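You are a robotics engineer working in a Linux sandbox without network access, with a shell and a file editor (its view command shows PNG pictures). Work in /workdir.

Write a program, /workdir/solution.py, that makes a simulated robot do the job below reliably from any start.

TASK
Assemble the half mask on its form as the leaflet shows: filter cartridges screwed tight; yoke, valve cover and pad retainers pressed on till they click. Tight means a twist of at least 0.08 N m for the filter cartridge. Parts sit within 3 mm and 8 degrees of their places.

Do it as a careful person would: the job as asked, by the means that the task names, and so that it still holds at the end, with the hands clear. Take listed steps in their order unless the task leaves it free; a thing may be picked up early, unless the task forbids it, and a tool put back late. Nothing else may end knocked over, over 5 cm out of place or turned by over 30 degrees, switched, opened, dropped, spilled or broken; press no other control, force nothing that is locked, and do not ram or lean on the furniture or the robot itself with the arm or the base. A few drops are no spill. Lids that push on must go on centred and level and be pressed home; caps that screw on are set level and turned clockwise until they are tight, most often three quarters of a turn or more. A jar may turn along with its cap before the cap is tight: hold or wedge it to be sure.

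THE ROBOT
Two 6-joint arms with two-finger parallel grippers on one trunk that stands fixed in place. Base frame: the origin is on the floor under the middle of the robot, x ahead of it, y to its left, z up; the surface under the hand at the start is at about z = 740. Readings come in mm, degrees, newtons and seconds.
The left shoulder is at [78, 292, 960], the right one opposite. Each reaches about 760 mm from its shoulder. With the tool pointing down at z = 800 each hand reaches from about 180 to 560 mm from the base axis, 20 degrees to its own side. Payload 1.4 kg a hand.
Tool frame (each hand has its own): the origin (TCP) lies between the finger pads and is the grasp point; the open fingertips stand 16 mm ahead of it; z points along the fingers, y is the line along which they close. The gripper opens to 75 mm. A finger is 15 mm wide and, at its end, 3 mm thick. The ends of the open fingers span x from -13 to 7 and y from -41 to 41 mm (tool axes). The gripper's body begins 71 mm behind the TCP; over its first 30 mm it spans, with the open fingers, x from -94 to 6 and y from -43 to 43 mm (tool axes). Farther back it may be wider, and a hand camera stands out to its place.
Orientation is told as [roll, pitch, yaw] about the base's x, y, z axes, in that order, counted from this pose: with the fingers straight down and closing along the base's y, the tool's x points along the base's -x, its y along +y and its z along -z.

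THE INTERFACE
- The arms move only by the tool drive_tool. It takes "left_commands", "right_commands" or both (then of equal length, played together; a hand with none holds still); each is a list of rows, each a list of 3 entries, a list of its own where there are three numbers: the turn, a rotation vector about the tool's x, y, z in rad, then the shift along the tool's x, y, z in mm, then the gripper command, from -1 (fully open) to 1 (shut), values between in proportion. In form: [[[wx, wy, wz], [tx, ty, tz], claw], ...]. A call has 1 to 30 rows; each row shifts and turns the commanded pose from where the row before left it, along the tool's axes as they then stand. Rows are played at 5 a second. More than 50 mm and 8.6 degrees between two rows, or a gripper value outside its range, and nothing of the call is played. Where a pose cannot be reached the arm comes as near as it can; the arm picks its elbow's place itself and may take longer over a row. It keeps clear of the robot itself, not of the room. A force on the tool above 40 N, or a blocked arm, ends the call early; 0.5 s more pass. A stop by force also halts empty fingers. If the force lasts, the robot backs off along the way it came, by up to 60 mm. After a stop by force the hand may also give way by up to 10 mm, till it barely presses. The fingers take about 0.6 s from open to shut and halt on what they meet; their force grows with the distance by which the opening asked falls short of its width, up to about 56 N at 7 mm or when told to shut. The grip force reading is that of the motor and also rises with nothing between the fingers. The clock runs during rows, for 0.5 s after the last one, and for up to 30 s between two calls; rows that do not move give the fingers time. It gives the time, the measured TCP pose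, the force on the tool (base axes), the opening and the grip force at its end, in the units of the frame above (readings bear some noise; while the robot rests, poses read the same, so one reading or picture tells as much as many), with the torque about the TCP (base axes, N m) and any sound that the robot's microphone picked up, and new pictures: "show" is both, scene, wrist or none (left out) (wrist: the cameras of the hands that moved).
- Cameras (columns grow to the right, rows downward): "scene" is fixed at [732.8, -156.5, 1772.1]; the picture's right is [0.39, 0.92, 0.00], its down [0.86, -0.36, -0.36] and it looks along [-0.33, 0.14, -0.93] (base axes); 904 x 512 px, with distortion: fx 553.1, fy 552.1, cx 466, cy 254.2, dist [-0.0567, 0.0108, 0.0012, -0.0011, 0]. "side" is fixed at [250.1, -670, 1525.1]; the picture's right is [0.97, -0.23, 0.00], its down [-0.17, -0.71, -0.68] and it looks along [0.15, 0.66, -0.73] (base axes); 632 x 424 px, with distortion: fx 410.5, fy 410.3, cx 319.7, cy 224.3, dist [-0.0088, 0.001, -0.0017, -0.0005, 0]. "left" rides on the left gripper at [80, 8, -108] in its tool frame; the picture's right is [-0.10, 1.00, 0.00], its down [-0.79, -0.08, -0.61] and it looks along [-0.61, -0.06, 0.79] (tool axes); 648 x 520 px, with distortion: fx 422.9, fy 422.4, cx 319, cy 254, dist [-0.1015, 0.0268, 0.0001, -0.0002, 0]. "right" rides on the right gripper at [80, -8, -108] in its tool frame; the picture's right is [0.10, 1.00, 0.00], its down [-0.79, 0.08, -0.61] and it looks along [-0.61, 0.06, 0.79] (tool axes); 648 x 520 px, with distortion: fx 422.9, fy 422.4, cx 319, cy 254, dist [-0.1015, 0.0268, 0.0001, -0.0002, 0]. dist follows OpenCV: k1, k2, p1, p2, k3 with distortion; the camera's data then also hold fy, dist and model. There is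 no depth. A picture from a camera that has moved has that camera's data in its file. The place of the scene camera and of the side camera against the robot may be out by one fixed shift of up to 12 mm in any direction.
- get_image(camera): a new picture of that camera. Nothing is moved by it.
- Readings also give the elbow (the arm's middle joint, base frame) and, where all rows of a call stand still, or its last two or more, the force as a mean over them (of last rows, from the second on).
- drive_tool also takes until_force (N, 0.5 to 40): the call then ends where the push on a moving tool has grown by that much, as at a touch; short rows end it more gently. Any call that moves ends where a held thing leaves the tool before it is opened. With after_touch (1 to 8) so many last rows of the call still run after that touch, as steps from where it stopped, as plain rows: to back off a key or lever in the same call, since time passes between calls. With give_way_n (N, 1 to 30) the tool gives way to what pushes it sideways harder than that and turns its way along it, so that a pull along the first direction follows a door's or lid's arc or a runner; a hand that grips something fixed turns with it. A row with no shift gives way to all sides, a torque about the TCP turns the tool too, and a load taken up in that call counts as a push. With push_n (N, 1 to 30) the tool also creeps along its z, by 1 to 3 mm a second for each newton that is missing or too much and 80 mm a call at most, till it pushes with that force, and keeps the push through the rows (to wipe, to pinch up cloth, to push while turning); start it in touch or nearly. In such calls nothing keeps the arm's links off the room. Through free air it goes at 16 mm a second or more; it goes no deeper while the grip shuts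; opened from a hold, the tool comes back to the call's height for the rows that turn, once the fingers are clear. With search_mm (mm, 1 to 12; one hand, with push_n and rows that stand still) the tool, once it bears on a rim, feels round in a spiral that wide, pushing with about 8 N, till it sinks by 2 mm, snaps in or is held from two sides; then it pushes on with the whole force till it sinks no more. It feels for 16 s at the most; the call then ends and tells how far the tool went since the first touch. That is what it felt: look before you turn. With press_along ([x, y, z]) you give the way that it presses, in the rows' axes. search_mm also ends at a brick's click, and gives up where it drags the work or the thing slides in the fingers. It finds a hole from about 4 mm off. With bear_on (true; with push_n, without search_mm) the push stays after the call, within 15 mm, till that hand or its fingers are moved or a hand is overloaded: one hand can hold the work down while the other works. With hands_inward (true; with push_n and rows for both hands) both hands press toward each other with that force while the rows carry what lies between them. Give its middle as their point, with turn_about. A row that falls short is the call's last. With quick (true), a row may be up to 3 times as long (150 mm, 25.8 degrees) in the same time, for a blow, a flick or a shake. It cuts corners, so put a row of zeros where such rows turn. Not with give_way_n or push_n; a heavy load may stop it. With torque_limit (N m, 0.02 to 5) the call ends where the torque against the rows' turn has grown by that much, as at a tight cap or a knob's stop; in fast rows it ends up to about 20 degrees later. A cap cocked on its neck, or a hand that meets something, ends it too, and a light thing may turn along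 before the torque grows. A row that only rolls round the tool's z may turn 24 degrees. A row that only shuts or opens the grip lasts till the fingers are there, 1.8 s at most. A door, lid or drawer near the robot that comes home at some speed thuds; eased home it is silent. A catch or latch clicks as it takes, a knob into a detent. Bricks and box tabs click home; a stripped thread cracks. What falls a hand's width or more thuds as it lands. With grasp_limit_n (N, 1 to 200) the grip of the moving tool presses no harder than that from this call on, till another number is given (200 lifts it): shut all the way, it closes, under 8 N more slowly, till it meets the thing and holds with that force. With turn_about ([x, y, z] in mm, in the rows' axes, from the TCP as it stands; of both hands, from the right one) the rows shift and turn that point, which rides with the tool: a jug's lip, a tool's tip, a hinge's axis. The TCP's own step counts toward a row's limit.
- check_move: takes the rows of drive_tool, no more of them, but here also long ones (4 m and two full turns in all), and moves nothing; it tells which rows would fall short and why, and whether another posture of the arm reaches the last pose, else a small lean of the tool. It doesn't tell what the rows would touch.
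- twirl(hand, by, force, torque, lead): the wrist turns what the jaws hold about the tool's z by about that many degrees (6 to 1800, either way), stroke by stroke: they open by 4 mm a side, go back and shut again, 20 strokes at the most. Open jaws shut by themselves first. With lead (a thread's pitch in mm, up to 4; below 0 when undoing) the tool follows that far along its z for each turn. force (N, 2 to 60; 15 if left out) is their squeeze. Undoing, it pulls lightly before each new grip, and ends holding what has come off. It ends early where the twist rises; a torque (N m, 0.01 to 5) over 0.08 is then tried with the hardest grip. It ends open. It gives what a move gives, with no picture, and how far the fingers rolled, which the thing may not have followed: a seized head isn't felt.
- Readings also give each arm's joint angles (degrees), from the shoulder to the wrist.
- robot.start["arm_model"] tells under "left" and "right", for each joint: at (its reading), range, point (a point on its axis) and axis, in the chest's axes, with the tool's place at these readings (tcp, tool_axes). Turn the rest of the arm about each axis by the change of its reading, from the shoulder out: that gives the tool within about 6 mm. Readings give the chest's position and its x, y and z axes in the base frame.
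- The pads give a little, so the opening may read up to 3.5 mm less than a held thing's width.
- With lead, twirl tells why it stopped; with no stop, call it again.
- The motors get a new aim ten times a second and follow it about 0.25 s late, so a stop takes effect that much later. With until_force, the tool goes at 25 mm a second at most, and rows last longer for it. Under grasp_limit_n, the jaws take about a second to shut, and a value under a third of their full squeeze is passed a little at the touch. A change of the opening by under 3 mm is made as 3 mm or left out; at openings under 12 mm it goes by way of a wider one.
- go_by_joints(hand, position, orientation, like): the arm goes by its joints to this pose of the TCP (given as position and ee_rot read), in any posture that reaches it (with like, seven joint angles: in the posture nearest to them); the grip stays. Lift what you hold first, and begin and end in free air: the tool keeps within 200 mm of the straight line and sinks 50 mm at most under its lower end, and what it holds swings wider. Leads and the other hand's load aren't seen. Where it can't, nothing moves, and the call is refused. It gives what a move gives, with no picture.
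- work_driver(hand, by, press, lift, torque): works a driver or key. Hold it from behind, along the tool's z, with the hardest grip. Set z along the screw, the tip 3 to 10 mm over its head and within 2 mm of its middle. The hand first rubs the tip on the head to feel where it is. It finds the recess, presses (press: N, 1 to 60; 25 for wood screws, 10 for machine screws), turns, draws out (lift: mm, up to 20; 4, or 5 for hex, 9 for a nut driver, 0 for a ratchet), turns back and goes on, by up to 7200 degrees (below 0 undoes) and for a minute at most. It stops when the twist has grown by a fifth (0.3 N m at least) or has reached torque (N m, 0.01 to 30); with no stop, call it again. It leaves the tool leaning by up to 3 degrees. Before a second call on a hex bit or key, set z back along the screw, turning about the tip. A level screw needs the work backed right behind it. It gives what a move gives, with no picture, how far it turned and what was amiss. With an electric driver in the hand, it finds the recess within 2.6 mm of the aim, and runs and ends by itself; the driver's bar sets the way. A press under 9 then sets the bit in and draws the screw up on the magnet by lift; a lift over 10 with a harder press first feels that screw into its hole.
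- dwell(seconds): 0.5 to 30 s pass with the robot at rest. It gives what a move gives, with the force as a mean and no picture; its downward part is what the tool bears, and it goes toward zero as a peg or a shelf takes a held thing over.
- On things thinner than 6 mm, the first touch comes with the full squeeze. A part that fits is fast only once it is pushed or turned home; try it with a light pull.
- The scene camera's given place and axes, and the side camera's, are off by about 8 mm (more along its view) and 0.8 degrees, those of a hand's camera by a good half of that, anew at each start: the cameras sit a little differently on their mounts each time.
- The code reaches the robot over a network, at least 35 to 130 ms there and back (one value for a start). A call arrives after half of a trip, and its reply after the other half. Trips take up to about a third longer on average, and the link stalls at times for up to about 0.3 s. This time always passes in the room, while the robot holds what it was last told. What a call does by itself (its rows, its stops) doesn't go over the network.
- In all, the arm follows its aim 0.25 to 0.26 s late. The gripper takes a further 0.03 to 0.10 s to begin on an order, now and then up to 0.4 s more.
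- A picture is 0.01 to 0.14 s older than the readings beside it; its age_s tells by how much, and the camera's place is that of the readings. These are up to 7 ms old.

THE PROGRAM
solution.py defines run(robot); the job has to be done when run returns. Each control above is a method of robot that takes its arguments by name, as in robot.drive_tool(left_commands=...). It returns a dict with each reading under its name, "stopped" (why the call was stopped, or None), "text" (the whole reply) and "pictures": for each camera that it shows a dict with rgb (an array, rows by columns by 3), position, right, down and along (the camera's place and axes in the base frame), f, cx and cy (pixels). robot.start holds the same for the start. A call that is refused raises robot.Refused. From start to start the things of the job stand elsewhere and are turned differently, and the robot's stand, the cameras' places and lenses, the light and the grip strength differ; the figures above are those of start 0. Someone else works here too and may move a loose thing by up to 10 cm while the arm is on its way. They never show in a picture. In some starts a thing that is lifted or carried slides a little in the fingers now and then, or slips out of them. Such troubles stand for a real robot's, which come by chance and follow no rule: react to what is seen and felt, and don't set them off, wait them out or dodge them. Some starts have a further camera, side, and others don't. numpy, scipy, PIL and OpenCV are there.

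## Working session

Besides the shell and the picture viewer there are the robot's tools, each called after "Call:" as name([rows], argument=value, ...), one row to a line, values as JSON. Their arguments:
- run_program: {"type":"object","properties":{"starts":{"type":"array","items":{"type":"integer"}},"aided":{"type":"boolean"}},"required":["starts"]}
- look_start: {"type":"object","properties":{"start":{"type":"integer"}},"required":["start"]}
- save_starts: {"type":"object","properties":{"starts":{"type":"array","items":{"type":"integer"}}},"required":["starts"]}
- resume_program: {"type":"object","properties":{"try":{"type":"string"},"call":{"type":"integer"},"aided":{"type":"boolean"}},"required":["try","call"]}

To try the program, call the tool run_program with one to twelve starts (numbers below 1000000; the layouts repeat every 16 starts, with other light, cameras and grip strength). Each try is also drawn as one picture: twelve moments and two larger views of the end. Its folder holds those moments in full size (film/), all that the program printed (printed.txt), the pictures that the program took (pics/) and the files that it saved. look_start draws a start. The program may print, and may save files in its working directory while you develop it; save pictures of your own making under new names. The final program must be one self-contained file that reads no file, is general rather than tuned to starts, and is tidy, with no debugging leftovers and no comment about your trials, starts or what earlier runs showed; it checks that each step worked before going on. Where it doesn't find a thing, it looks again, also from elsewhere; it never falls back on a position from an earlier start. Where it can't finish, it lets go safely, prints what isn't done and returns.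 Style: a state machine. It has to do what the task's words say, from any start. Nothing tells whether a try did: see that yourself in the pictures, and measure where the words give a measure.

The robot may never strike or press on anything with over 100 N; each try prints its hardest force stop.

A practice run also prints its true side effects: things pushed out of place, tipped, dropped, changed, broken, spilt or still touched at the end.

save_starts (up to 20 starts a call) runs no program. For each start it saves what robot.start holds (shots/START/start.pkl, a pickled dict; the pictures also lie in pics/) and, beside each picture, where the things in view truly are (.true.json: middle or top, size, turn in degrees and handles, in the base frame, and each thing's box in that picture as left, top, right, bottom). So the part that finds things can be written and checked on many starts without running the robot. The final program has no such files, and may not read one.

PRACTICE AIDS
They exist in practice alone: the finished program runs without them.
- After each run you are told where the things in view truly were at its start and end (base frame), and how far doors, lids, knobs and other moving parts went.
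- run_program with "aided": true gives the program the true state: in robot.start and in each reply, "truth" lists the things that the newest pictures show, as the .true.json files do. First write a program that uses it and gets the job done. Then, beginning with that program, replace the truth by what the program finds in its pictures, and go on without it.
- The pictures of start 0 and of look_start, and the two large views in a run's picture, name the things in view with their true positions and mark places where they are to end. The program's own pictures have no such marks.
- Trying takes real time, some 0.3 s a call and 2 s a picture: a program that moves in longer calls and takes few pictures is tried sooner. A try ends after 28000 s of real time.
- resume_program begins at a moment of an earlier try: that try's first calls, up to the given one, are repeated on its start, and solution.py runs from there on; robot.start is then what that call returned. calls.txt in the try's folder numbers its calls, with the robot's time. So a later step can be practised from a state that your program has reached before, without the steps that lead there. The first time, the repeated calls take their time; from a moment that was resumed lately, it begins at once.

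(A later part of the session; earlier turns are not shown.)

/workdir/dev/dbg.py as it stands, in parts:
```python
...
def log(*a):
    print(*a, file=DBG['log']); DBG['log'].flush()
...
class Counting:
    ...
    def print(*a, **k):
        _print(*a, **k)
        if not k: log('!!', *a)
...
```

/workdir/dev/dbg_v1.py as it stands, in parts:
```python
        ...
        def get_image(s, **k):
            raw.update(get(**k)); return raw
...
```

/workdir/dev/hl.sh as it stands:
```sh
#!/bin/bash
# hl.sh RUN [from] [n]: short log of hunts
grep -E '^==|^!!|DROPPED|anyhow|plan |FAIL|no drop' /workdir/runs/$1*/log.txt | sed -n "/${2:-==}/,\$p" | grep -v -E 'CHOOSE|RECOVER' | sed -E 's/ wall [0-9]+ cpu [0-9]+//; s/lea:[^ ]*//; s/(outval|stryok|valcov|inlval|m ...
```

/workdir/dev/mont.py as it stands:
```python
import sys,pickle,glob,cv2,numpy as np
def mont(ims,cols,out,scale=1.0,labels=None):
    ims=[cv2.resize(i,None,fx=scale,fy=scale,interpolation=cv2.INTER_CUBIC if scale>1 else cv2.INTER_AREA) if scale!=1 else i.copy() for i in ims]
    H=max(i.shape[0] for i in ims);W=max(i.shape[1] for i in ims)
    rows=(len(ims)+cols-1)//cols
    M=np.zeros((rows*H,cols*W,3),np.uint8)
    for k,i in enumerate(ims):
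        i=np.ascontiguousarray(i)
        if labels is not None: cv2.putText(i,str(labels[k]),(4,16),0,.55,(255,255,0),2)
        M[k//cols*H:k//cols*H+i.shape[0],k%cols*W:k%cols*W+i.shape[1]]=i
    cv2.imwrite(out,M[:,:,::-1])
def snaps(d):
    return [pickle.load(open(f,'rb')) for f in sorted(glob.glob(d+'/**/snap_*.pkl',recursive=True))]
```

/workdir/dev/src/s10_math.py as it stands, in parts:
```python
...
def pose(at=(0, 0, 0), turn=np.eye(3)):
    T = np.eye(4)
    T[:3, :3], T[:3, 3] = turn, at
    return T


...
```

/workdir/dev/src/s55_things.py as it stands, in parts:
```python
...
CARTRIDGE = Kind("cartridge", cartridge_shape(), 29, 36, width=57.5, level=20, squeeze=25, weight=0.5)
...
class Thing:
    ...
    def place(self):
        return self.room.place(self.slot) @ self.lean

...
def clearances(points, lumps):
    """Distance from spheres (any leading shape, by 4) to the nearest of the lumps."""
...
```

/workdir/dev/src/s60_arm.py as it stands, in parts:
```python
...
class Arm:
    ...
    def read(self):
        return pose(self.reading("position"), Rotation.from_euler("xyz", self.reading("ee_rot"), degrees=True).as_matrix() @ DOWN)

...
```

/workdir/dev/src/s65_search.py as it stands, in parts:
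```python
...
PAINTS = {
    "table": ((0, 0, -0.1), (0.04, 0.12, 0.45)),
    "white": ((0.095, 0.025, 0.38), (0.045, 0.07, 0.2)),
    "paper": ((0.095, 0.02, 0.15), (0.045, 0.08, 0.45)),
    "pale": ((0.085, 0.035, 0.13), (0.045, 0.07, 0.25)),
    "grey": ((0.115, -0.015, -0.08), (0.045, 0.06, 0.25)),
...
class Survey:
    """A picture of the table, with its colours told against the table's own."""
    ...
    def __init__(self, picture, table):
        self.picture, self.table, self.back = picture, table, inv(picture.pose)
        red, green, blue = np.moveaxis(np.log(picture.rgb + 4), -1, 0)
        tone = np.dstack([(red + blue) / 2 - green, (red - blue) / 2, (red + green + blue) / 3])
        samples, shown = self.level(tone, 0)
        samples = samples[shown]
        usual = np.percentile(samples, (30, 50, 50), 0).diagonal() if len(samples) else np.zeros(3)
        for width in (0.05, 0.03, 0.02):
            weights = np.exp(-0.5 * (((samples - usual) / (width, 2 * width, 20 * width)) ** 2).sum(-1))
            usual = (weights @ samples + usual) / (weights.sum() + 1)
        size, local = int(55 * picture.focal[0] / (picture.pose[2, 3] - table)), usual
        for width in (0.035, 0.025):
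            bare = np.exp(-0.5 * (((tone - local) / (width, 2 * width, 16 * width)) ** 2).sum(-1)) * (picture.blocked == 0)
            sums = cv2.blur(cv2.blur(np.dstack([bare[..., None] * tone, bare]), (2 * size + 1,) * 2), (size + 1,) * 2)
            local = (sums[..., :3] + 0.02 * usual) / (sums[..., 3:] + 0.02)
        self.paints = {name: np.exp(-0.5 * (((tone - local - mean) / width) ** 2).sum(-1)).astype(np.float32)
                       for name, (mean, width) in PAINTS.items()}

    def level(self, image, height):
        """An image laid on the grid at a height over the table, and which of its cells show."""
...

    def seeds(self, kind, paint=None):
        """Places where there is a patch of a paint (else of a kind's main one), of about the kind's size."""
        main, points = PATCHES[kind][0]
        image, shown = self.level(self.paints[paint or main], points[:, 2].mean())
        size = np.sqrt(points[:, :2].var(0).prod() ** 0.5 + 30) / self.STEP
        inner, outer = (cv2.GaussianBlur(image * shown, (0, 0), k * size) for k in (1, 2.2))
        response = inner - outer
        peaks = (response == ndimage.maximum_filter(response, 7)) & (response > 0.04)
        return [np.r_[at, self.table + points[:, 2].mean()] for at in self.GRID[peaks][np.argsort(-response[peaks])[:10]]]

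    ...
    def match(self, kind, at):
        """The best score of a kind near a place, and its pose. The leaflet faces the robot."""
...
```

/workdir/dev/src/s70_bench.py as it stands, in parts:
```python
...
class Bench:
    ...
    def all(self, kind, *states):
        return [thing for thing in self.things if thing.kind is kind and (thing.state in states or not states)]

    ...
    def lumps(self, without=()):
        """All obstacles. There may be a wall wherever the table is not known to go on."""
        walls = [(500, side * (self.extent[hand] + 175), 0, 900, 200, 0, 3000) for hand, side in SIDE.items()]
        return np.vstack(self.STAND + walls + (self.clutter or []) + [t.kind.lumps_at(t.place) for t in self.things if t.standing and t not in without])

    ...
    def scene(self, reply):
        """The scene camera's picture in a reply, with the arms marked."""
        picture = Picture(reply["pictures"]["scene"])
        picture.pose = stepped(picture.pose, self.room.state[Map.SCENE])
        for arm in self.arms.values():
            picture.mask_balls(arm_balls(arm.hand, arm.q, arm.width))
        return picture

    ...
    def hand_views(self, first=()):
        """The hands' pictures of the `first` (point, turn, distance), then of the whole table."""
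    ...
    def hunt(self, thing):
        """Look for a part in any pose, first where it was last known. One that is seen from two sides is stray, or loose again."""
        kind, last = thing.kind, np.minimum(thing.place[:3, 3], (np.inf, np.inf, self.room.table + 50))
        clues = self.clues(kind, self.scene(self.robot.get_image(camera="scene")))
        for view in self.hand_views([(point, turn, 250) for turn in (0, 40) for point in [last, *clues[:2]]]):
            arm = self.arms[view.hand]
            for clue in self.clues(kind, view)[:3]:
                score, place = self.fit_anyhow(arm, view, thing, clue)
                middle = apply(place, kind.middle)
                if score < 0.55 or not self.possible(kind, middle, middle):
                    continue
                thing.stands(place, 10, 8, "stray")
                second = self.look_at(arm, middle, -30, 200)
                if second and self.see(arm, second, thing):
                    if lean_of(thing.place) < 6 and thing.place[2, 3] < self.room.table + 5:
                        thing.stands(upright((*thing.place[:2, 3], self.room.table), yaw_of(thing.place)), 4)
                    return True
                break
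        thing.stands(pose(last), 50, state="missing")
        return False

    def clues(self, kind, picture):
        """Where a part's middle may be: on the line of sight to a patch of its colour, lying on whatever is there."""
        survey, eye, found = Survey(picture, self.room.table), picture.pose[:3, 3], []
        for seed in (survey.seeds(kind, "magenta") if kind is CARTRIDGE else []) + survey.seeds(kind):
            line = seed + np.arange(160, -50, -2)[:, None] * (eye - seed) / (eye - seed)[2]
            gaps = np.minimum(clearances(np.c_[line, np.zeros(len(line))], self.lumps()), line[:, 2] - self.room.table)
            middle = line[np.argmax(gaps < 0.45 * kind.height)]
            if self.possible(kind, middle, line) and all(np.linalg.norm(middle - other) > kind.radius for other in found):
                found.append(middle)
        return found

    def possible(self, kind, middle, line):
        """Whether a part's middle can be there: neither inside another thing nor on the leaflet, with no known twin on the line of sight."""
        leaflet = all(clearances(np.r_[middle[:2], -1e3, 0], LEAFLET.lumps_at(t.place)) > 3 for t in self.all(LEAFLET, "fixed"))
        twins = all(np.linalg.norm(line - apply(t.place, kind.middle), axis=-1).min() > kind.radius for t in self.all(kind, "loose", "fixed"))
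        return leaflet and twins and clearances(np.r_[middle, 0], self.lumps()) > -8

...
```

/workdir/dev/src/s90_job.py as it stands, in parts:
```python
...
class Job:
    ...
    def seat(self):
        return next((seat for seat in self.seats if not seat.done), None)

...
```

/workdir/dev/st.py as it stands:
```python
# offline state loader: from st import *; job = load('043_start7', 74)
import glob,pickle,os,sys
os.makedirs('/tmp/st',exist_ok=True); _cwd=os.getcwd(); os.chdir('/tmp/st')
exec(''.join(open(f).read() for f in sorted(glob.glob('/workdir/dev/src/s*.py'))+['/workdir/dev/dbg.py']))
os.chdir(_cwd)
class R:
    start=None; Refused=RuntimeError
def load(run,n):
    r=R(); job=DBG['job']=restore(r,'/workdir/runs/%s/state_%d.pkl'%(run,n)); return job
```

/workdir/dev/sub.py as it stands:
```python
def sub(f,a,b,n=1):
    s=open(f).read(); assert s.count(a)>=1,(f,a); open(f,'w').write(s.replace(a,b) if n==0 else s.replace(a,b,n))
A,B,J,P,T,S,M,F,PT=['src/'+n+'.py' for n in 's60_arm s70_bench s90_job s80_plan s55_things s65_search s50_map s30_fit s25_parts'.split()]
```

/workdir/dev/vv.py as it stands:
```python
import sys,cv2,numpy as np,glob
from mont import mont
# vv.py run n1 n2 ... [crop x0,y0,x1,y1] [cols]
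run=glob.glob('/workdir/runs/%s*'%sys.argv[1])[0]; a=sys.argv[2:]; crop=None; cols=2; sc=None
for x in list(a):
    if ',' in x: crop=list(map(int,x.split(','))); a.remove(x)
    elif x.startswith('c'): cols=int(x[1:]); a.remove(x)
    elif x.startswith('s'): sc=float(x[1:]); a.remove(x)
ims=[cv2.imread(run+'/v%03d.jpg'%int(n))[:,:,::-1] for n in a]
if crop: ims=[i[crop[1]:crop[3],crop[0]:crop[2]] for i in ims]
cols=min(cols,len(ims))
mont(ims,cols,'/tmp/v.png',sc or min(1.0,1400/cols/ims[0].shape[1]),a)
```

Call:
run_program(starts=[128,129,130,131,132,133,134,143], aided=true)

```text
start 128: the program ran to its end; ended at 2901 s after 1183 calls; force stops 0; side effects: none; picture: runs/058_start128/film.png
truly, at the start (base frame, mm): mask facepiece middle [589.0, 153.0, 773.0], turned -89.0 degrees; inlet valve middle [447.0, 154.0, 748.0], turned 134.0 degrees; inlet valve middle [475.0, 327.0, 748.0], turned -105.0 degrees; outlet valve middle [601.0, 334.0, 748.0], turned -16.0 degrees; dust pad middle [479.0, -238.0, 745.0], turned -161.0 degrees; dust pad middle [655.0, -242.0, 745.0], turned -25.0 degrees; valve cover middle [478.0, 404.0, 752.0], turned -105.0 degrees; strap yoke middle [436.0, 254.0, 746.0], turned 157.0 degrees; filter cartridge middle [302.0, 35.0, 758.0], turned 129.0 degrees; pad retainer middle [370.0, -371.0, 747.0], turned -13.0 degrees; filter cartridge middle [318.0, -79.0, 758.0], turned 15.0 degrees; pad retainer middle [554.0, -184.0, 747.0], turned 179.0 degrees
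truly, at the end (base frame, mm): mask facepiece middle [554.0, -20.0, 783.0], turned -91.0 degrees; inlet valve middle [556.0, -59.0, 821.0], turned 107.0 degrees; outlet valve middle [515.0, -19.0, 820.0], turned -59.0 degrees; dust pad middle [558.0, 20.0, 844.0], turned -139.0 degrees; dust pad middle [556.0, -60.0, 844.0], turned -9.0 degrees; valve cover middle [514.0, -19.0, 821.0], turned -156.0 degrees; strap yoke middle [595.0, -21.0, 808.0], turned 89.0 degrees; filter cartridge middle [557.0, 20.0, 826.0], turned -165.0 degrees; pad retainer middle [555.0, -60.0, 845.0], turned 27.0 degrees; filter cartridge middle [555.0, -60.0, 826.0], turned -162.0 degrees; pad retainer middle [557.0, 20.0, 845.0], turned -158.0 degrees; yellow wedge middle [493.0, -609.0, 753.0], turned 180.0 degrees
OFFER: dropped
FETCH: the facepiece slipped out of the fingers
OFFER: dropped
OFFER: dropped
FETCH: the cartridge is not where it was
OFFER: dropped

start 129: the program ran to its end; ended at 1404 s after 262 calls; force stops 0; side effects: none; picture: runs/058_start129/film.png
truly, at the start (base frame, mm): mask facepiece middle [506.0, 289.0, 773.0], turned -43.0 degrees; inlet valve middle [543.0, 38.0, 748.0], turned -155.0 degrees; inlet valve middle [643.0, -25.0, 748.0], turned -124.0 degrees; outlet valve middle [573.0, 127.0, 748.0], turned -45.0 degrees; dust pad middle [560.0, -311.0, 745.0], turned -152.0 degrees; dust pad middle [270.0, -260.0, 745.0], turned -14.0 degrees; valve cover middle [272.0, 78.0, 752.0], turned -111.0 degrees; strap yoke middle [624.0, 222.0, 746.0], turned -95.0 degrees; filter cartridge middle [457.0, -241.0, 758.0], turned -162.0 degrees; pad retainer middle [462.0, -346.0, 747.0], turned 83.0 degrees; filter cartridge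 middle [359.0, -166.0, 758.0], turned -68.0 degrees; pad retainer middle [465.0, -464.0, 747.0], turned -10.0 degrees
truly, at the end (base frame, mm): mask facepiece middle [558.0, 98.0, 774.0], turned 107.0 degrees; inlet valve middle [543.0, 38.0, 748.0], turned -155.0 degrees; inlet valve middle [461.0, 52.0, 748.0], turned -88.0 degrees; outlet valve middle [575.0, 127.0, 748.0], turned -46.0 degrees; dust pad middle [560.0, -311.0, 745.0], turned -152.0 degrees; dust pad middle [270.0, -260.0, 745.0], turned -14.0 degrees; valve cover middle [272.0, 78.0, 752.0], turned -111.0 degrees; strap yoke middle [624.0, 222.0, 746.0], turned -95.0 degrees; filter cartridge middle [457.0, -241.0, 758.0], turned -162.0 degrees; pad retainer middle [462.0, -346.0, 747.0], turned 83.0 degrees; filter cartridge middle [359.0, -166.0, 758.0], turned -68.0 degrees; pad retainer middle [465.0, -464.0, 747.0], turned -10.0 degrees; leaflet middle [810.0, -144.0, 873.0], turned -90.0 degrees
OFFER: dropped
CHOOSE: no facepiece is to be seen
FETCH: the facepiece is not where it was
CHOOSE: no facepiece is to be seen
FETCH: the facepiece is not where it was

start 130: the program ran to its end; ended at 539 s after 184 calls; force stops 0; side effects: none; picture: runs/058_start130/film.png
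truly, at the start (base frame, mm): mask facepiece middle [633.0, 300.0, 773.0], turned 149.0 degrees; inlet valve middle [327.0, 161.0, 748.0], turned -161.0 degrees; inlet valve middle [446.0, 60.0, 748.0], turned 131.0 degrees; outlet valve middle [335.0, -32.0, 748.0], turned -93.0 degrees; dust pad middle [288.0, -360.0, 745.0], turned -158.0 degrees; dust pad middle [359.0, -157.0, 745.0], turned -48.0 degrees; valve cover middle [373.0, 268.0, 752.0], turned 112.0 degrees; strap yoke middle [429.0, -10.0, 746.0], turned -168.0 degrees; filter cartridge middle [326.0, -487.0, 758.0], turned -140.0 degrees; pad retainer middle [625.0, -466.0, 747.0], turned -179.0 degrees; filter cartridge middle [360.0, -580.0, 758.0], turned -178.0 degrees; pad retainer middle [575.0, -328.0, 747.0], turned 55.0 degrees
truly, at the end (base frame, mm): mask facepiece middle [490.0, -357.0, 774.0], turned 126.0 degrees; inlet valve middle [327.0, 161.0, 748.0], turned -161.0 degrees; inlet valve middle [446.0, 60.0, 748.0], turned 131.0 degrees; outlet valve middle [335.0, -32.0, 748.0], turned -93.0 degrees; dust pad middle [288.0, -360.0, 745.0], turned -158.0 degrees; dust pad middle [359.0, -157.0, 745.0], turned -48.0 degrees; valve cover middle [373.0, 268.0, 752.0], turned 112.0 degrees; strap yoke middle [429.0, -10.0, 746.0], turned -168.0 degrees; filter cartridge middle [326.0, -487.0, 758.0], turned -140.0 degrees; pad retainer middle [625.0, -466.0, 747.0], turned -179.0 degrees; filter cartridge middle [360.0, -580.0, 758.0], turned -178.0 degrees; pad retainer middle [597.0, -341.0, 747.0], turned 61.0 degrees; leaflet middle [797.0, -77.0, 873.0], turned -91.0 degrees
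STAGE: the facepiece slipped out of the fingers
FETCH: the facepiece slipped out of the fingers
OFFER: dropped
FETCH: the facepiece is not where it was
FETCH: the facepiece is not where it was

start 131: the program ran to its end; ended at 2093 s after 1186 calls; force stops 0; side effects: none; picture: runs/058_start131/film.png
truly, at the start (base frame, mm): mask facepiece middle [572.0, 56.0, 773.0], turned -156.0 degrees; inlet valve middle [638.0, 265.0, 748.0], turned 142.0 degrees; inlet valve middle [495.0, -227.0, 748.0], turned 132.0 degrees; outlet valve middle [521.0, 258.0, 748.0], turned 155.0 degrees; dust pad middle [389.0, -171.0, 745.0], turned -22.0 degrees; dust pad middle [330.0, -295.0, 745.0], turned -136.0 degrees; valve cover middle [322.0, 153.0, 752.0], turned 65.0 degrees; strap yoke middle [683.0, 183.0, 746.0], turned -162.0 degrees; filter cartridge middle [571.0, -432.0, 758.0], turned -112.0 degrees; pad retainer middle [513.0, -299.0, 747.0], turned 121.0 degrees; filter cartridge middle [368.0, -75.0, 758.0], turned -174.0 degrees; pad retainer middle [729.0, -427.0, 747.0], turned -69.0 degrees; yellow wedge middle [493.0, -709.0, 753.0], turned 180.0 degrees
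truly, at the end (base frame, mm): mask facepiece middle [554.0, -120.0, 783.0], turned -91.0 degrees; inlet valve middle [555.0, -160.0, 820.0], turned 64.0 degrees; inlet valve middle [558.0, -81.0, 820.0], turned -122.0 degrees; outlet valve middle [514.0, -120.0, 820.0], turned 116.0 degrees; dust pad middle [556.0, -161.0, 844.0], turned -122.0 degrees; dust pad middle [557.0, -81.0, 844.0], turned 149.0 degrees; valve cover middle [514.0, -119.0, 821.0], turned 24.0 degrees; strap yoke middle [595.0, -121.0, 808.0], turned -90.0 degrees; filter cartridge middle [557.0, -80.0, 826.0], turned 108.0 degrees; pad retainer middle [557.0, -80.0, 845.0], turned 137.0 degrees; filter cartridge middle [555.0, -160.0, 826.0], turned 70.0 degrees; pad retainer middle [555.0, -160.0, 845.0], turned -59.0 degrees
OFFER: dropped
OFFER: dropped
OFFER: dropped
FETCH: the dust pad is not where it was
OFFER: the dust pad does not go on
FETCH: the dust pad is not where it was

start 132: the program ran to its end; ended at 1732 s after 1030 calls; force stops 0; side effects: none; picture: runs/058_start132/film.png
truly, at the start (base frame, mm): mask facepiece middle [514.0, 200.0, 773.0], turned 164.0 degrees; inlet valve middle [670.0, 222.0, 748.0], turned -19.0 degrees; inlet valve middle [364.0, 174.0, 748.0], turned -176.0 degrees; outlet valve middle [526.0, 342.0, 748.0], turned 57.0 degrees; dust pad middle [352.0, 17.0, 745.0], turned -83.0 degrees; dust pad middle [501.0, -179.0, 745.0], turned 177.0 degrees; valve cover middle [579.0, 382.0, 752.0], turned 178.0 degrees; strap yoke middle [757.0, 355.0, 746.0], turned -67.0 degrees; filter cartridge middle [432.0, 52.0, 758.0], turned -171.0 degrees; pad retainer middle [492.0, -420.0, 747.0], turned 139.0 degrees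; filter cartridge middle [407.0, -175.0, 758.0], turned -44.0 degrees; pad retainer middle [774.0, -307.0, 747.0], turned 93.0 degrees; yellow wedge middle [493.0, -609.0, 753.0], turned 180.0 degrees; red wedge middle [475.0, -722.0, 753.0], turned -3.0 degrees; red wedge middle [590.0, -609.0, 753.0], turned 0.0 degrees
truly, at the end (base frame, mm): mask facepiece middle [555.0, -20.0, 783.0], turned -90.0 degrees; inlet valve middle [557.0, -60.0, 820.0], turned -50.0 degrees; inlet valve middle [557.0, 20.0, 820.0], turned 175.0 degrees; outlet valve middle [515.0, -20.0, 820.0], turned 13.0 degrees; dust pad middle [557.0, 21.0, 844.0], turned -65.0 degrees; dust pad middle [557.0, -60.0, 844.0], turned 159.0 degrees; valve cover middle [515.0, -20.0, 821.0], turned 134.0 degrees; strap yoke middle [596.0, -20.0, 808.0], turned -91.0 degrees; filter cartridge middle [557.0, 20.0, 826.0], turned 19.0 degrees; pad retainer middle [557.0, 20.0, 845.0], turned -177.0 degrees; filter cartridge middle [556.0, -60.0, 826.0], turned 139.0 degrees; pad retainer middle [556.0, -60.0, 845.0], turned 113.0 degrees; yellow wedge middle [493.0, -609.0, 753.0], turned 180.0 degrees
OFFER: dropped
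FETCH: the cartridge is not where it was
OFFER: dropped
OFFER: dropped
OFFER: dropped

start 133: the program ran to its end; ended at 1407 s after 453 calls; force stops 0; side effects: none; picture: runs/058_start133/film.png
truly, at the start (base frame, mm): mask facepiece middle [326.0, 177.0, 773.0], turned -85.0 degrees; inlet valve middle [362.0, 288.0, 748.0], turned 16.0 degrees; inlet valve middle [475.0, 474.0, 748.0], turned -10.0 degrees; outlet valve middle [266.0, 282.0, 748.0], turned 108.0 degrees; dust pad middle [441.0, 37.0, 745.0], turned -65.0 degrees; dust pad middle [491.0, -53.0, 745.0], turned 95.0 degrees; valve cover middle [630.0, 423.0, 752.0], turned -81.0 degrees; strap yoke middle [540.0, 315.0, 746.0], turned 8.0 degrees; filter cartridge middle [618.0, 11.0, 758.0], turned -122.0 degrees; pad retainer middle [422.0, -255.0, 747.0], turned -45.0 degrees; filter cartridge middle [328.0, 55.0, 758.0], turned 41.0 degrees; pad retainer middle [566.0, -236.0, 747.0], turned 31.0 degrees; yellow wedge middle [493.0, -409.0, 753.0], turned 180.0 degrees; red wedge middle [475.0, -522.0, 753.0], turned -3.0 degrees; red wedge middle [590.0, -409.0, 753.0], turned 0.0 degrees; yellow wedge middle [493.0, -635.0, 753.0], turned -177.0 degrees
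truly, at the end (base frame, mm): mask facepiece middle [554.0, 180.0, 783.0], turned -91.0 degrees; inlet valve middle [556.0, 140.0, 820.0], turned 0.0 degrees; inlet valve middle [556.0, 219.0, 820.0], turned -36.0 degrees; outlet valve middle [515.0, 181.0, 820.0], turned 138.0 degrees; dust pad middle [443.0, 33.0, 745.0], turned -61.0 degrees; dust pad middle [491.0, -53.0, 745.0], turned 95.0 degrees; valve cover middle [514.0, 180.0, 821.0], turned -97.0 degrees; strap yoke middle [595.0, 180.0, 808.0], turned -90.0 degrees; filter cartridge middle [618.0, 11.0, 758.0], turned -122.0 degrees; pad retainer middle [422.0, -255.0, 747.0], turned -45.0 degrees; filter cartridge middle [362.0, 142.0, 767.0], turned 164.0 degrees; pad retainer middle [566.0, -236.0, 747.0], turned 31.0 degrees; yellow wedge middle [493.0, -409.0, 753.0], turned 180.0 degrees; red wedge middle [475.0, -522.0, 753.0], turned -3.0 degrees; yellow wedge middle [493.0, -635.0, 753.0], turned -177.0 degrees; red wedge middle [590.0, -409.0, 753.0], turned 0.0 degrees
OFFER: dropped
FETCH: the yoke is not where it was
OFFER: dropped
DRAG: the cartridge is out of reach
DRAG: the cartridge is out of reach

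start 134: the program ran to its end; ended at 1702 s after 1046 calls; force stops 0; side effects: none; picture: runs/058_start134/film.png
truly, at the start (base frame, mm): mask facepiece middle [584.0, 98.0, 773.0], turned -93.0 degrees; inlet valve middle [474.0, 23.0, 748.0], turned 118.0 degrees; inlet valve middle [416.0, 12.0, 748.0], turned -50.0 degrees; outlet valve middle [517.0, 232.0, 748.0], turned 135.0 degrees; dust pad middle [379.0, -85.0, 745.0], turned 36.0 degrees; dust pad middle [336.0, -224.0, 745.0], turned -86.0 degrees; valve cover middle [344.0, -3.0, 752.0], turned 90.0 degrees; strap yoke middle [325.0, 112.0, 746.0], turned -60.0 degrees; filter cartridge middle [470.0, -255.0, 758.0], turned -6.0 degrees; pad retainer middle [241.0, -309.0, 747.0], turned 74.0 degrees; filter cartridge middle [478.0, -375.0, 758.0], turned 152.0 degrees; pad retainer middle [597.0, -337.0, 747.0], turned 102.0 degrees
truly, at the end (base frame, mm): mask facepiece middle [554.0, -120.0, 783.0], turned -91.0 degrees; inlet valve middle [555.0, -159.0, 820.0], turned 91.0 degrees; inlet valve middle [556.0, -80.0, 820.0], turned -65.0 degrees; outlet valve middle [515.0, -119.0, 820.0], turned 98.0 degrees; dust pad middle [557.0, -80.0, 844.0], turned -75.0 degrees; dust pad middle [555.0, -160.0, 844.0], turned -80.0 degrees; valve cover middle [514.0, -119.0, 821.0], turned 66.0 degrees; strap yoke middle [595.0, -120.0, 808.0], turned -91.0 degrees; filter cartridge middle [556.0, -160.0, 826.0], turned 150.0 degrees; pad retainer middle [556.0, -160.0, 845.0], turned 170.0 degrees; filter cartridge middle [556.0, -80.0, 826.0], turned -130.0 degrees; pad retainer middle [556.0, -80.0, 845.0], turned 130.0 degrees
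OFFER: dropped
OFFER: dropped
OFFER: dropped
OFFER: the retainer or its seat is not to be seen

start 143: the program ran to its end; ended at 1809 s after 1162 calls; force stops 0; side effects: none; picture: runs/058_start143/film.png
truly, at the start (base frame, mm): mask facepiece middle [318.0, -46.0, 773.0], turned 35.0 degrees; inlet valve middle [733.0, 323.0, 748.0], turned -65.0 degrees; inlet valve middle [470.0, 241.0, 748.0], turned 160.0 degrees; outlet valve middle [496.0, 116.0, 748.0], turned -102.0 degrees; dust pad middle [503.0, -476.0, 745.0], turned -107.0 degrees; dust pad middle [619.0, -178.0, 745.0], turned -67.0 degrees; valve cover middle [678.0, 16.0, 752.0], turned 29.0 degrees; strap yoke middle [370.0, 209.0, 746.0], turned 169.0 degrees; filter cartridge middle [744.0, -292.0, 758.0], turned -34.0 degrees; pad retainer middle [479.0, -184.0, 747.0], turned -32.0 degrees; filter cartridge middle [379.0, -254.0, 758.0], turned -136.0 degrees; pad retainer middle [415.0, -356.0, 747.0], turned -65.0 degrees
truly, at the end (base frame, mm): mask facepiece middle [554.0, -20.0, 783.0], turned -89.0 degrees; inlet valve middle [557.0, -60.0, 820.0], turned -127.0 degrees; inlet valve middle [556.0, 19.0, 820.0], turned 144.0 degrees; outlet valve middle [515.0, -21.0, 820.0], turned -102.0 degrees; dust pad middle [557.0, 19.0, 844.0], turned -47.0 degrees; dust pad middle [557.0, -61.0, 844.0], turned -52.0 degrees; valve cover middle [514.0, -21.0, 821.0], turned 33.0 degrees; strap yoke middle [595.0, -20.0, 808.0], turned 91.0 degrees; filter cartridge middle [557.0, -60.0, 826.0], turned -155.0 degrees; pad retainer middle [556.0, 20.0, 845.0], turned -17.0 degrees; filter cartridge middle [556.0, 20.0, 826.0], turned 120.0 degrees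; pad retainer middle [557.0, -60.0, 845.0], turned -39.0 degrees; yellow wedge middle [493.0, -609.0, 753.0], turned 180.0 degrees
PRESS: the yoke did not click home
The yoke is not on its seat.
RETAKE: something is in the hand's way
OFFER: dropped
OFFER: dropped
OFFER: dropped
```

```bash
cd /workdir/dev; ./hl.sh 058_start130 "plan face" 40; grep -B3 "STOPPED" /workdir/runs/058_start130/log.txt | cut -c1-150 | head -12
```

```text
 plan facepiece [620.62 287.82] 17.6 left tilt 60 w 30.7 loose 0 spot [ 405. -300.]
== c32 t92 FETCH facepiece left | masfac:633,300,773/149/0
 plan facepiece [628.42 288.89] 17.5 left tilt 60 w 30.7 loose 0 spot [ 405. -300.]
== c35 t100 FETCH facepiece left | masfac:633,300,773/149/0 
== c51 t131 STAGE facepiece left | masfac:632,300,794/149/0 
!! STAGE: the facepiece slipped out of the fingers
== c53 t134 SURVEY facepiece left | masfac:632,300,794/149/0 
 plan facepiece [608.74 294.1 ] 17.5 left tilt 59 w 30.7 loose 0 spot [ 405. -300.]
== c59 t164 FETCH facepiece left | masfac:611,305,773/148/0
== c81 t193 STAGE facepiece left | masfac:608,304,793/148/1
 plan facepiece [ 406.23 -302.14] 22.5 right tilt 17 w 30.7 loose 0 spot None
== c91 t238 FETCH facepiece right | masfac:421,-295,773/120/0 
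!! FETCH: the facepiece slipped out of the fingers
== c109 t266 SURVEY facepiece right | masfac:421,-295,773/120/0 
 plan facepiece [ 414.55 -297.19] 22.5 right tilt 17 w 30.7 loose 0 spot None
== c115 t288 FETCH facepiece right | masfac:424,-290,773/121/0
 plan facepiece [ 407.45 -300.7 ] 22.5 right tilt 17 w 30.7 loose 0 spot None
== c118 t295 FETCH facepiece right | masfac:424,-290,773/121/0 
== c134 t315 OFFER facepiece right | masfac:421,-287,797/121/1 
DROPPED facepiece [ 502. -202. 822.]
!! OFFER: dropped
== c139 t330 SURVEY facepiece right | masfac:421,-287,797/121/1 
== c144 t345 HUNT facepiece right | masfac:490,-357,774/126/180
 v025 anyhow [ 666. -250. 781.] -> 0.65 [ 677. -258. 812.] lean 22 | masfac:490,-357,774/126/180 
 v026 see facepiece FAIL s 0.40 n 199 sur 1.9 at [ 664.2 -257.3 781.3] -105.7 
 v027 anyhow [ 466. -376. 769.] -> 0.38 [ 467. -374. 789.] lean 26 | masfac:490,-357,774/126/180 
 v027 anyhow [ 608. -155. 813.] -> 0.78 [ 611. -151. 764.] lean 35 | masfac:490,-357,774/126/180 
 plan facepiece [ 609.22 -149.44] -4.0 right tilt 59 w 30.7 stray 34 spot None
== c158 t423 FETCH facepiece right | masfac:490,-357,774/126/180 
 v029 see facepiece FAIL s 0.46 n 307 sur 2.6 at [ 609.2 -149.4 723. ] -62.8 
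!! FETCH: the facepiece is not where it was
== c162 t432 SURVEY facepiece right | masfac:490,-357,774/126/180 
== c167 t447 HUNT facepiece right | masfac:490,-357,774/126/180
 v030 anyhow [ 666. -262. 783.] -> 0.65 [ 676. -269. 811.] lean 21 | masfac:490,-357,774/126/180 
 v031 see facepiece FAIL s 0.35 n 459 sur 3.2 at [ 663.8 -268.2 779.3] 78.8 
 v032 anyhow [ 466. -376. 769.] -> 0.37 [ 474. -384. 788.] lean 13 | masfac:490,-357,774/126/180 
 v032 anyhow [ 679. -294. 809.] -> 0.38 [ 674. -290. 799.] lean 19 | masfac:490,-357,774/126/180 
 v032 anyhow [ 601. -160. 815.] -> 0.75 [ 593. -162. 775.] lean 34 | masfac:490,-357,774/126/180 
 plan facepiece [ 583.32 -160.29] 2.1 right tilt 54 w 30.7 stray 31 spot None
== c181 t533 FETCH facepiece right | masfac:490,-357,774/126/180 
      grip [0] moved [-0.1 -1.6 -0.7]
    v010 load facepiece OK s 0.82 n 193 sur 0.7 moved [ 0.4  0.1 -0.1] [-0.2  0.6 -0.2] w 29.0
== c51 t131 wall 119 cpu 33 STAGE facepiece left | masfac:632,300,794/149/0 lea:797,-77,873/-91/0
  t=133 c52 STOPPED stopped in row 6 (left hand): the held thing left the tool; the commanded pose is now the measured one
--
      grip [33.7] moved [ 0.9  0.7 -0.2]
      relax [] moved [0.1 0.1 1.5]
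      grip [0] moved [-1.3  0.2  0.1]
  t=262 c107 STOPPED stopped in row 8 (right hand): the held thing left the tool; the commanded pose is now the measured one
```

```bash
cd /workdir/dev; ./hl.sh 058_start129 "DROPPED" 26; ./hl.sh 058_start133 "DROPPED cart" 16
```

```text
DROPPED facepiece [574. -64. 829.]
!! OFFER: dropped
== c70 t139 SURVEY facepiece left | masfac:506,289,796/-43/0
== c75 t156 HUNT facepiece left | masfac:558,98,774/107/179
 v017 anyhow [564. 117. 771.] -> 0.34 [563. 124. 784.] lean 27 | masfac:558,98,774/107/179 
 v017 anyhow [ 693. -101. 779.] -> 0.51 [650. -93. 757.] lean 28 | masfac:558,98,774/107/179 
 v017 anyhow [693. 14. 777.] -> 0.57 [671. 20. 732.] lean 36 | masfac:558,98,774/107/179 
 v018 anyhow [693. 40. 775.] -> 0.53 [671. 14. 741.] lean 35 | masfac:558,98,774/107/179 
 v018 anyhow [689. -60. 775.] -> 0.59 [676. -47. 739.] lean 24 | masfac:558,98,774/107/179 
 v019 anyhow [560. 116. 771.] -> 0.36 [562. 121. 785.] lean 24 | masfac:558,98,774/107/179 
 v019 anyhow [ 696. -164. 783.] -> 0.52 [ 720. -172. 809.] lean 16 | masfac:558,98,774/107/179 
 v019 anyhow [695. 16. 777.] -> 0.61 [729. -4. 805.] lean 22 | masfac:558,98,774/107/179 
 v020 anyhow [ 697. -160. 787.] -> 0.42 [ 675. -156. 746.] lean 35 | masfac:558,98,774/107/179 
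 v020 anyhow [696. 13. 783.] -> 0.44 [680. -3. 739.] lean 36 | masfac:558,98,774/107/179 
 v020 anyhow [568. 128. 771.] -> 0.50 [562. 126. 789.] lean 18 | masfac:558,98,774/107/179 
 v021 anyhow [693. -80. 779.] -> 0.48 [669. -59. 748.] lean 27 | masfac:558,98,774/107/179 
 v021 anyhow [696. 60. 777.] -> 0.60 [708. 71. 809.] lean 20 | masfac:558,98,774/107/179 
 v022 anyhow [556. 125. 771.] -> 0.35 [575. 126. 782.] lean 22 | masfac:558,98,774/107/179 
 v022 anyhow [ 698. -171. 785.] -> 0.41 [ 702. -174. 817.] lean 21 | masfac:558,98,774/107/179 
 v022 anyhow [696. 10. 781.] -> 0.47 [717. 11. 812.] lean 24 | masfac:558,98,774/107/179 
 v023 anyhow [569. 101. 771.] -> 0.58 [588. 84. 778.] lean 21 | masfac:558,98,774/107/179
 v024 see facepiece FAIL s 0.39 n 544 sur 2.0 at [576.4 88.3 747. ] 30.7 
 v025 anyhow [694. 75. 775.] -> 0.47 [714. 93. 800.] lean 28 | masfac:558,98,774/107/179
 v025 anyhow [582. 117. 771.] -> 0.62 [588. 92. 782.] lean 25 | masfac:558,98,774/107/179
 v026 see facepiece FAIL s 0.32 n 490 sur 2.3 at [573.4 93. 751.8] 11.2 
 v027 anyhow [569. 93. 771.] -> 0.61 [583. 80. 791.] lean 25 | masfac:558,98,774/107/179
DROPPED cartridge [488. 124. 872.]
!! OFFER: dropped
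== c302 t460 SURVEY cartridge left | filcar:322,41,783/39/0
== c307 t473 HUNT cartridge left | 
 v072 anyhow [478. 122. 765.] -> 0.38 [461. 130. 768.] lean 99 | 
 v072 anyhow [474. 200. 769.] -> 0.45 [461. 188. 774.] lean 104 | 
 v072 anyhow [515. 210. 821.] -> 0.40 [541. 207. 817.] lean 101 | 
 v073 anyhow [474. 226. 765.] -> 0.45 [464. 229. 746.] lean 67 | 
 v073 anyhow [516. 120. 817.] -> 0.40 [517. 111. 808.] lean 108 | 
 v073 anyhow [516. 219. 819.] -> 0.37 [512. 224. 811.] lean 113 | 
 v074 anyhow [474. 121. 765.] -> 0.41 [461. 122. 751.] lean 65 | 
 v074 anyhow [549. 242. 817.] -> 0.40 [550. 249. 794.] lean 91 | 
 v074 anyhow [505. 212. 819.] -> 0.50 [504. 238. 794.] lean 87 | 
 v075 anyhow [543. 110. 835.] -> 0.45 [542. 115. 861.] lean 36 | 
 v075 anyhow [476. 236. 765.] -> 0.42 [464. 222. 756.] lean 109 | 
 v075 anyhow [530. 106. 807.] -> 0.39 [540. 116. 816.] lean 80 | 
```

```bash
cd /workdir/dev; ./hl.sh 058_start133 "DROPPED cart" 200 | grep -v "> 0.[2-5]" | head -24; python vv.py 058_start133 72 73 74 75 76 77 c3 s0.33
```

```text
DROPPED cartridge [488. 124. 872.]
!! OFFER: dropped
== c302 t460 SURVEY cartridge left | filcar:322,41,783/39/0
== c307 t473 HUNT cartridge left | 
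 v077 see cartridge FAIL s 0.36 n 170 sur 3.0 at [543.8 117.4 798.1] -2.6 
 v079 anyhow [728. 106. 773.] -> 0.83 [697. 107. 743.] lean 26 | 
== c336 t723 DRAG cartridge left | 
!! DRAG: the cartridge is out of reach
== c338 t731 SURVEY cartridge left | 
== c343 t745 HUNT cartridge left | 
 v086 see cartridge FAIL s 0.39 n 182 sur 3.1 at [537.2 118.1 802.7] -2.3 
 v088 anyhow [735. 103. 777.] -> 0.74 [694. 111. 744.] lean 25 | 
== c373 t994 DRAG cartridge left | 
!! DRAG: the cartridge is out of reach
== c375 t1003 SURVEY cartridge left | 
== c380 t1018 HUNT cartridge left | 
 v095 see cartridge FAIL s 0.37 n 203 sur 3.3 at [535.2 118.8 804.6] -2.2 
 v097 anyhow [727. 105. 769.] -> 0.75 [696. 112. 743.] lean 26 | 
 v098 see cartridge FAIL s 0.90 n 17 sur 4.1 at [688.1 111.2 727.1] 2.0 
 v100 anyhow [351. 62. 755.] -> 0.67 [370. 45. 751.] lean 172 | 
 plan cartridge [368.57 46.75] -35.3 left tilt -132 w 57.5 stray 179 spot None
== c418 t1333 FETCH cartridge left | 
== c439 t1362 STAGE cartridge left | filcar:370,51,783/-115/180
== c446 t1383 HUNT cartridge left | filcar:361,142,790/160/88
```

View /tmp/v.png

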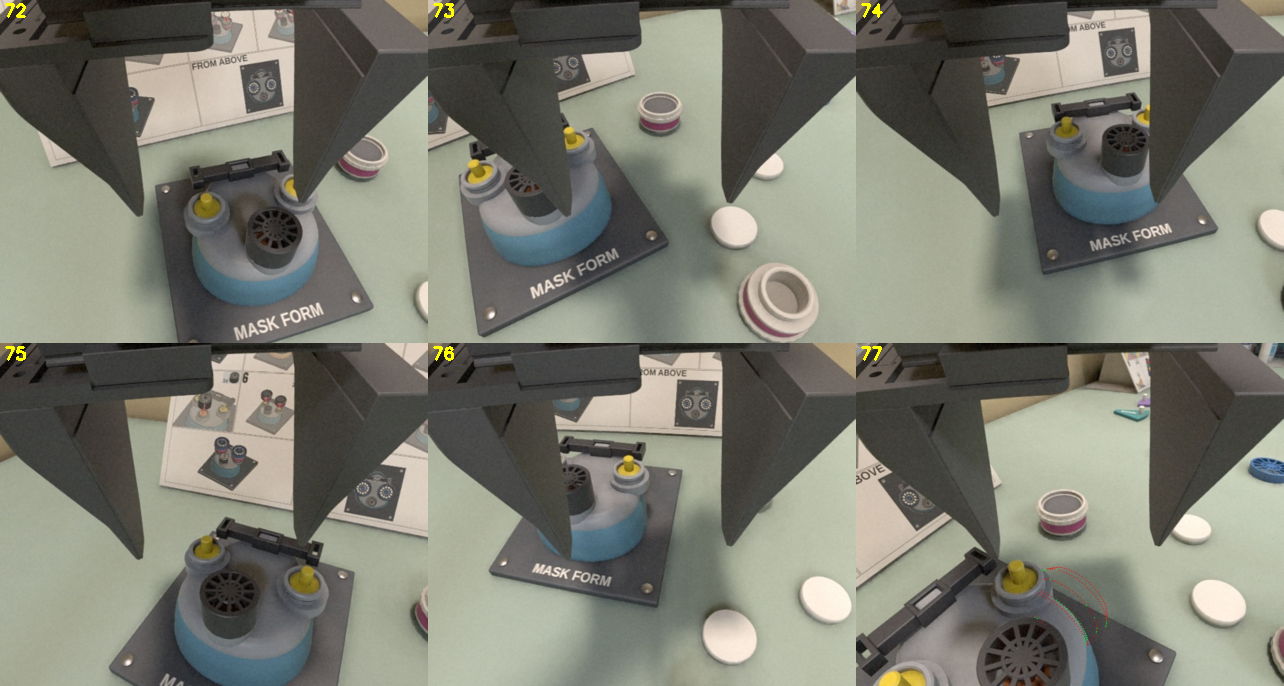

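```bash
cd /workdir/dev; sed -n 120,165p src/s65_search.py; ls /workdir/runs/058_start133/pics | grep -c . ; ls /workdir/runs/058_start133/pics | grep scene.png | tr '\n' ' '; cat off.py
```

```text
            yaws = yaw + np.unique(np.arange(-2, 3) * 4 / narrowing * bool(kind.period))
            if scores.max() < 0.05:
                break
        return scores.max(), upright((*at, self.table), yaw)

    def find(self, kinds):
        matches = [Sighting(*self.match(kind, at[:2]), kind, self.picture) for kind in kinds for at in self.seeds(kind)]
        return [sighting for sighting in matches if sighting.score > 0.2]

    def extent(self):
        """How far the bare table is seen to go to each side."""
        bare, shown = self.level(self.paints["table"], 0)
        y = self.GRID[0, ndimage.binary_opening((bare > 0.8) & shown, np.ones((20, 4))).any(0), 1]
        return {hand: (side * y).max(initial=0) for hand, side in SIDE.items()}

    def openness(self):
        """How far (mm) the table is seen to be bare round each cell of the grid."""
        bare, shown = self.level(self.paints["table"], 0)
        return (ndimage.distance_transform_edt((cv2.blur(bare, (3, 3)) > 0.15) & shown) * self.STEP).astype(np.float32)

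    def clutter(self, things):
        """Lumps for whatever else lies on the table near these things."""
        bare, shown = self.level(self.paints["table"], 0)
        taken = cv2.blur(((bare < 0.05) & shown).astype(np.float32), (5, 5))[::5, ::5] > 0.6
        cells = self.GRID[::5, ::5][taken]
        points = np.c_[cells, np.full(len(cells), -1e3), np.zeros(len(cells))]
        gaps = [(clearances(points, t.kind.lumps_at(t.place)), 15 + 0.7 * t.kind.height) for t in things]
        keep = np.all([gap > own for gap, own in gaps], 0) & np.any([gap < 170 for gap, _ in gaps], 0)
        return [(x, y, 0, 0, 0, 12, self.table + 28) for x, y in cells[keep]]


Sighting = collections.namedtuple("Sighting", "score place kind picture")


def covers(kind, T, point):
    """Whether a point lies well within the footprint of a thing at T."""
    return clearances(np.array([(*point[:2], -1e3, 0)]), kind.lumps_at(T))[0] < 10 - 0.1 * kind.radius


def distinct(sightings):
    """The sightings that no surer one contradicts, the surest first."""
    kept = []
    for new in sorted(sightings, key=lambda sighting: -sighting.score):
        if not any(covers(a.kind, a.place, b.place[:3, 3]) for old in kept for a, b in ((old, new), (new, old))):
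            kept.append(new)
    return kept
254
000_scene.png 004_scene.png 032_scene.png 060_scene.png 101_scene.png 342_scene.png 345_scene.png 346_scene.png 385_scene.png 388_scene.png 389_scene.png 425_scene.png 428_scene.png 429_scene.png 500_scene.png # offline replay of a saved view: from off import *; b,a,v = view('038_start1', 0)
import glob,pickle,json,sys,os,time,cv2,numpy as np
exec(''.join(open(f).read() for f in sorted(glob.glob('/workdir/dev/src/s*.py'))))
np.set_printoptions(suppress=True, precision=2, linewidth=220)
KINDS={k.name:k for k in list(globals().values()) if isinstance(k,Kind)}
class R:
    start=pickle.load(open('/workdir/shots/0/start.pkl','rb')); Refused=RuntimeError
def view(run,n):
    d=pickle.load(open('/workdir/runs/%s/v%03d.pkl'%(run,n),'rb'))
    f=[p for p in sorted(glob.glob('/workdir/runs/%s/pics/*.png'%run),key=lambda p:int(os.path.basename(p).split('_')[0])) if ('left' in p or 'right' in p) and '/000_' not in p][n]
    data=dict(d['data'],rgb=cv2.imread(f)[:,:,::-1]); job=Job(R); b=job.bench
    b.room.state,b.room.cover=d['room'][0].copy(),d['room'][1].astype(float)
    for t,(_,st) in zip(b.things,d['things']): t.state=st
    a=b.arms[d['hand']]; a.eye=d['eye']; v=Picture(data); v.hand=d['hand']; read=v.pose@inv(d.get('mount',a.mount)); v.q=joints_for(v.hand,read); v.mask_hand(a.eye,d['width'])
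    a.readings.update({v.hand+'_position':read[:3,3],v.hand+'_ee_rot':Rotation.from_matrix(read[:3,:3]@DOWN.T).as_euler('xyz',degrees=True),v.hand+'_grip_width':d['width']})
    a.drift=d['tool']@inv(a.tool); a.in_hand,a.gripped=d['in_hand'],d['gripped']
    if d['load']:
        a.load=b.all(KINDS[d['load']],'held')[0]; a.shapes=[a.load.kind.shape.squashed(a.in_hand[1,:3],s) for s in np.arange(1,.999-a.load.kind.softness,-.025)]
    v.truth=d['truth']; v.job=job
    return b,a,v
def show(v,fits,crop=None,z=2):
    im=cv2.resize((255*(v.rgb/255).clip(0,1)**.7).astype(np.uint8),None,fx=z,fy=z,interpolation=cv2.INTER_CUBIC)
    for f in fits:
        if f and f.count:
            for q,h in zip(f.outline.pixels,f.hits): cv2.circle(im,tuple(np.rint(((q+.5)*z-.5)*4).astype(int)),4,(0,255,0) if h>.5 else (255,0,0),-1,cv2.LINE_AA,2)
    im=im[::-1,::-1]
    return im if crop is None else im[crop[1]*z//2:crop[3]*z//2,crop[0]*z//2:crop[2]*z//2]
```

```bash
cd /workdir/dev; cat > y2.py <<'E'
from sub import *
s=open(B).read(); i=s.index("    def clues(self"); j=s.index("    def possible")
s=s[:i]+'''    def clues(self, kind, picture, last):
        """Where a part's middle may be: on a patch of the table that is no longer bare, or on whatever lies under a patch of its colour."""
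        survey, eye, found = Survey(picture, self.room.table), picture.pose[:3, 3], []
        patches = sorted(survey.seeds(kind, "other", 40), key=lambda seed: np.linalg.norm(seed - last))
        coloured = (survey.seeds(kind, "magenta") if kind is CARTRIDGE else []) + survey.seeds(kind)
        for seeds, most in ((patches, 2), (coloured, 4)):
            for seed in seeds:
                line = seed + np.arange(160, -50, -2)[:, None] * (eye - seed) / (eye - seed)[2]
                gaps, heights = clearances(np.c_[line, np.zeros(len(line))], self.lumps()), line[:, 2] - self.room.table
                middle = line[np.argmax(np.minimum(gaps, heights) < 0.45 * kind.height)]
                alone = gaps[heights > 0].min() > 0.5 * kind.radius and np.linalg.norm(seed - last) < 400
                new = len(found) < most and all(np.linalg.norm(middle - other) > kind.radius for other in found)
                if new and (alone or seeds is coloured) and self.possible(kind, middle, line):
                    found.append(middle)
        return found

'''+s[j:]
open(B,'w').write(s)
sub(B,'''        return leaflet and twins and clearances(np.r_[middle, 0], self.lumps()) > -8''','''        return leaflet and twins and min(clearances(np.r_[middle, 0], self.lumps()), middle[2] - kind.middle[2] - self.room.table) > -8''')
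sub(B,'''self.scene(self.robot.get_image(camera="scene")))
        for view in self.hand_views([(point, turn, 250) for turn in (0, 40) for point in [last, *clues[:2]]]):''','''self.scene(self.robot.get_image(camera="scene")), last)
        for view in self.hand_views([(point, turn, 250) for turn in (0, 40) for point in [*clues[:1], last, *clues[1:3]]]):''')
sub(B,"self.clues(kind, view)[:3]:","self.clues(kind, view, last):")
sub(S,'''                       for name, (mean, width) in PAINTS.items()}
''','''                       for name, (mean, width) in PAINTS.items()}
        self.paints["other"] = np.exp(-8 * self.paints["table"])
''')
sub(S,"def seeds(self, kind, paint=None):","def seeds(self, kind, paint=None, count=10):")
sub(S,"[np.argsort(-response[peaks])[:10]]]","[np.argsort(-response[peaks])[:count]]]")
E
python y2.py; cat > y4.py <<'E'
from st import *
import re,json
def scene_pic(run,call):
    fs=sorted(glob.glob('/workdir/runs/%s/pics/*_scene.png'%run),key=lambda p:int(os.path.basename(p).split('_')[0]))
    return fs
def hunts(run):
    return [(int(m.group(1)),l.split('|')[-1].strip()[-60:]) for l in open('/workdir/runs/%s/log.txt'%run) if (m:=re.match(r'== c(\d+) .*HUNT',l))]
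print(open('/workdir/runs/058_start133/pics/342_scene.json').read()[:600]); print(open('/workdir/runs/058_start133/calls.txt').read().split('\n')[300:310])
E
python y4.py
```

```text
{"position": [126.4, -162.2, 2167.1], "right": [0.7982, -0.6024, 0.0], "down": [-0.5723, -0.7582, -0.3124], "along": [0.1882, 0.2493, -0.95], "f": 669.5, "cx": 466.0, "cy": 254.2, "fy": 668.3, "dist": [-0.0567, 0.0108, 0.0012, -0.0011, 0], "model": "radial", "age_s": 0.099}
['301 456.7 s drive_tool', '302 459.7 s drive_tool', '303 464.7 s drive_tool', '304 464.8 s get_image', '305 469.3 s drive_tool', '306 473.3 s drive_tool', '307 473.4 s get_image', '308 474.1 s get_image', '309 478.6 s drive_tool', '310 479.8 s drive_tool']
```

```bash
cd /workdir/dev; cat > y4.py <<'E'
from st import *
import re,json
def hunts(run):
    L=open('/workdir/runs/%s/log.txt'%run).read().split('\n')
    return [int(m.group(1)) for l in L if (m:=re.match(r'== c(\d+) .*HUNT',l))]
for run,want in (('058_start133','370,51'),('058_start130','490,-357'),('058_start129','558,98'),('057_start120','532,237'),('057_start122','521,24'),('057_start124','582,-21'),('057_start123','563,-172'),('058_start128','?')):
    hs=hunts(run); 
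    fs=sorted(glob.glob('/workdir/runs/%s/pics/*_scene.png'%run),key=lambda p:int(os.path.basename(p).split('_')[0])); ns=[int(os.path.basename(p).split('_')[0]) for p in fs]
    pairs=[f for f,n,m in zip(fs[1:],ns[1:],ns) if n-m==1]
    k=-1 if run in ('057_start124','057_start123') else 0
    if not hs or not pairs: print(run,'none',hs,ns); continue
    job=load(run,hs[k]); b=job.bench; f=pairs[k]
    data=json.load(open(f[:-4]+'.json')); data['rgb']=cv2.imread(f)[:,:,::-1]
    th=b.all(job.seat.kind,'missing')[0]; last=np.minimum(th.place[:3,3],(np.inf,np.inf,b.room.table+50))
    print(run,th.kind.name,'want',want,'last',last.round(),[c.round() for c in b.clues(th.kind,b.scene({'pictures':{'scene':data}}),last)])
E
python y4.py
```

```text
058_start133 cartridge want 370,51 last [556. 211. 789.] [array([360.,  40., 755.]), array([256., 122., 755.]), array([478., 108., 765.]), array([491., 232., 765.])]
058_start130 facepiece want 490,-357 last [ 543. -132.  783.] [array([ 476., -375.,  769.]), array([ 337., -571.,  805.]), array([ 305., -479.,  805.]), array([468., -70., 779.])]
058_start129 facepiece want 558,98 last [ 556. -114.  789.] [array([559., 111., 771.]), array([ 271., -177.,  771.]), array([618., -61., 801.]), array([ 622., -162.,  805.])]
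057_start120 inlet valve want 532,237 last [531. 237. 739.] [array([530., 235., 744.]), array([267., 178., 744.]), array([ 524., -609.,  744.]), array([ 471., -633.,  744.])]
057_start122 yoke want 521,24 last [596. -59. 793.] [array([547.,  60., 748.]), array([325., 150., 772.]), array([482., -80., 758.])]
057_start124 dust pad want 582,-21 last [547. -72. 790.] [array([262., 176., 744.]), array([579., -33., 816.])]
057_start123 retainer want 563,-172 last [ 565. -161.  790.] [array([ 593., -171.,  818.]), array([ 519., -106.,  754.]), array([ 629., -229.,  754.]), array([ 632., -103.,  754.])]
058_start128 facepiece want ? last [553. -24. 784.] [array([ 260., -198.,  769.]), array([260., 219., 769.]), array([545., -32., 815.]), array([333., -75., 805.])]
```

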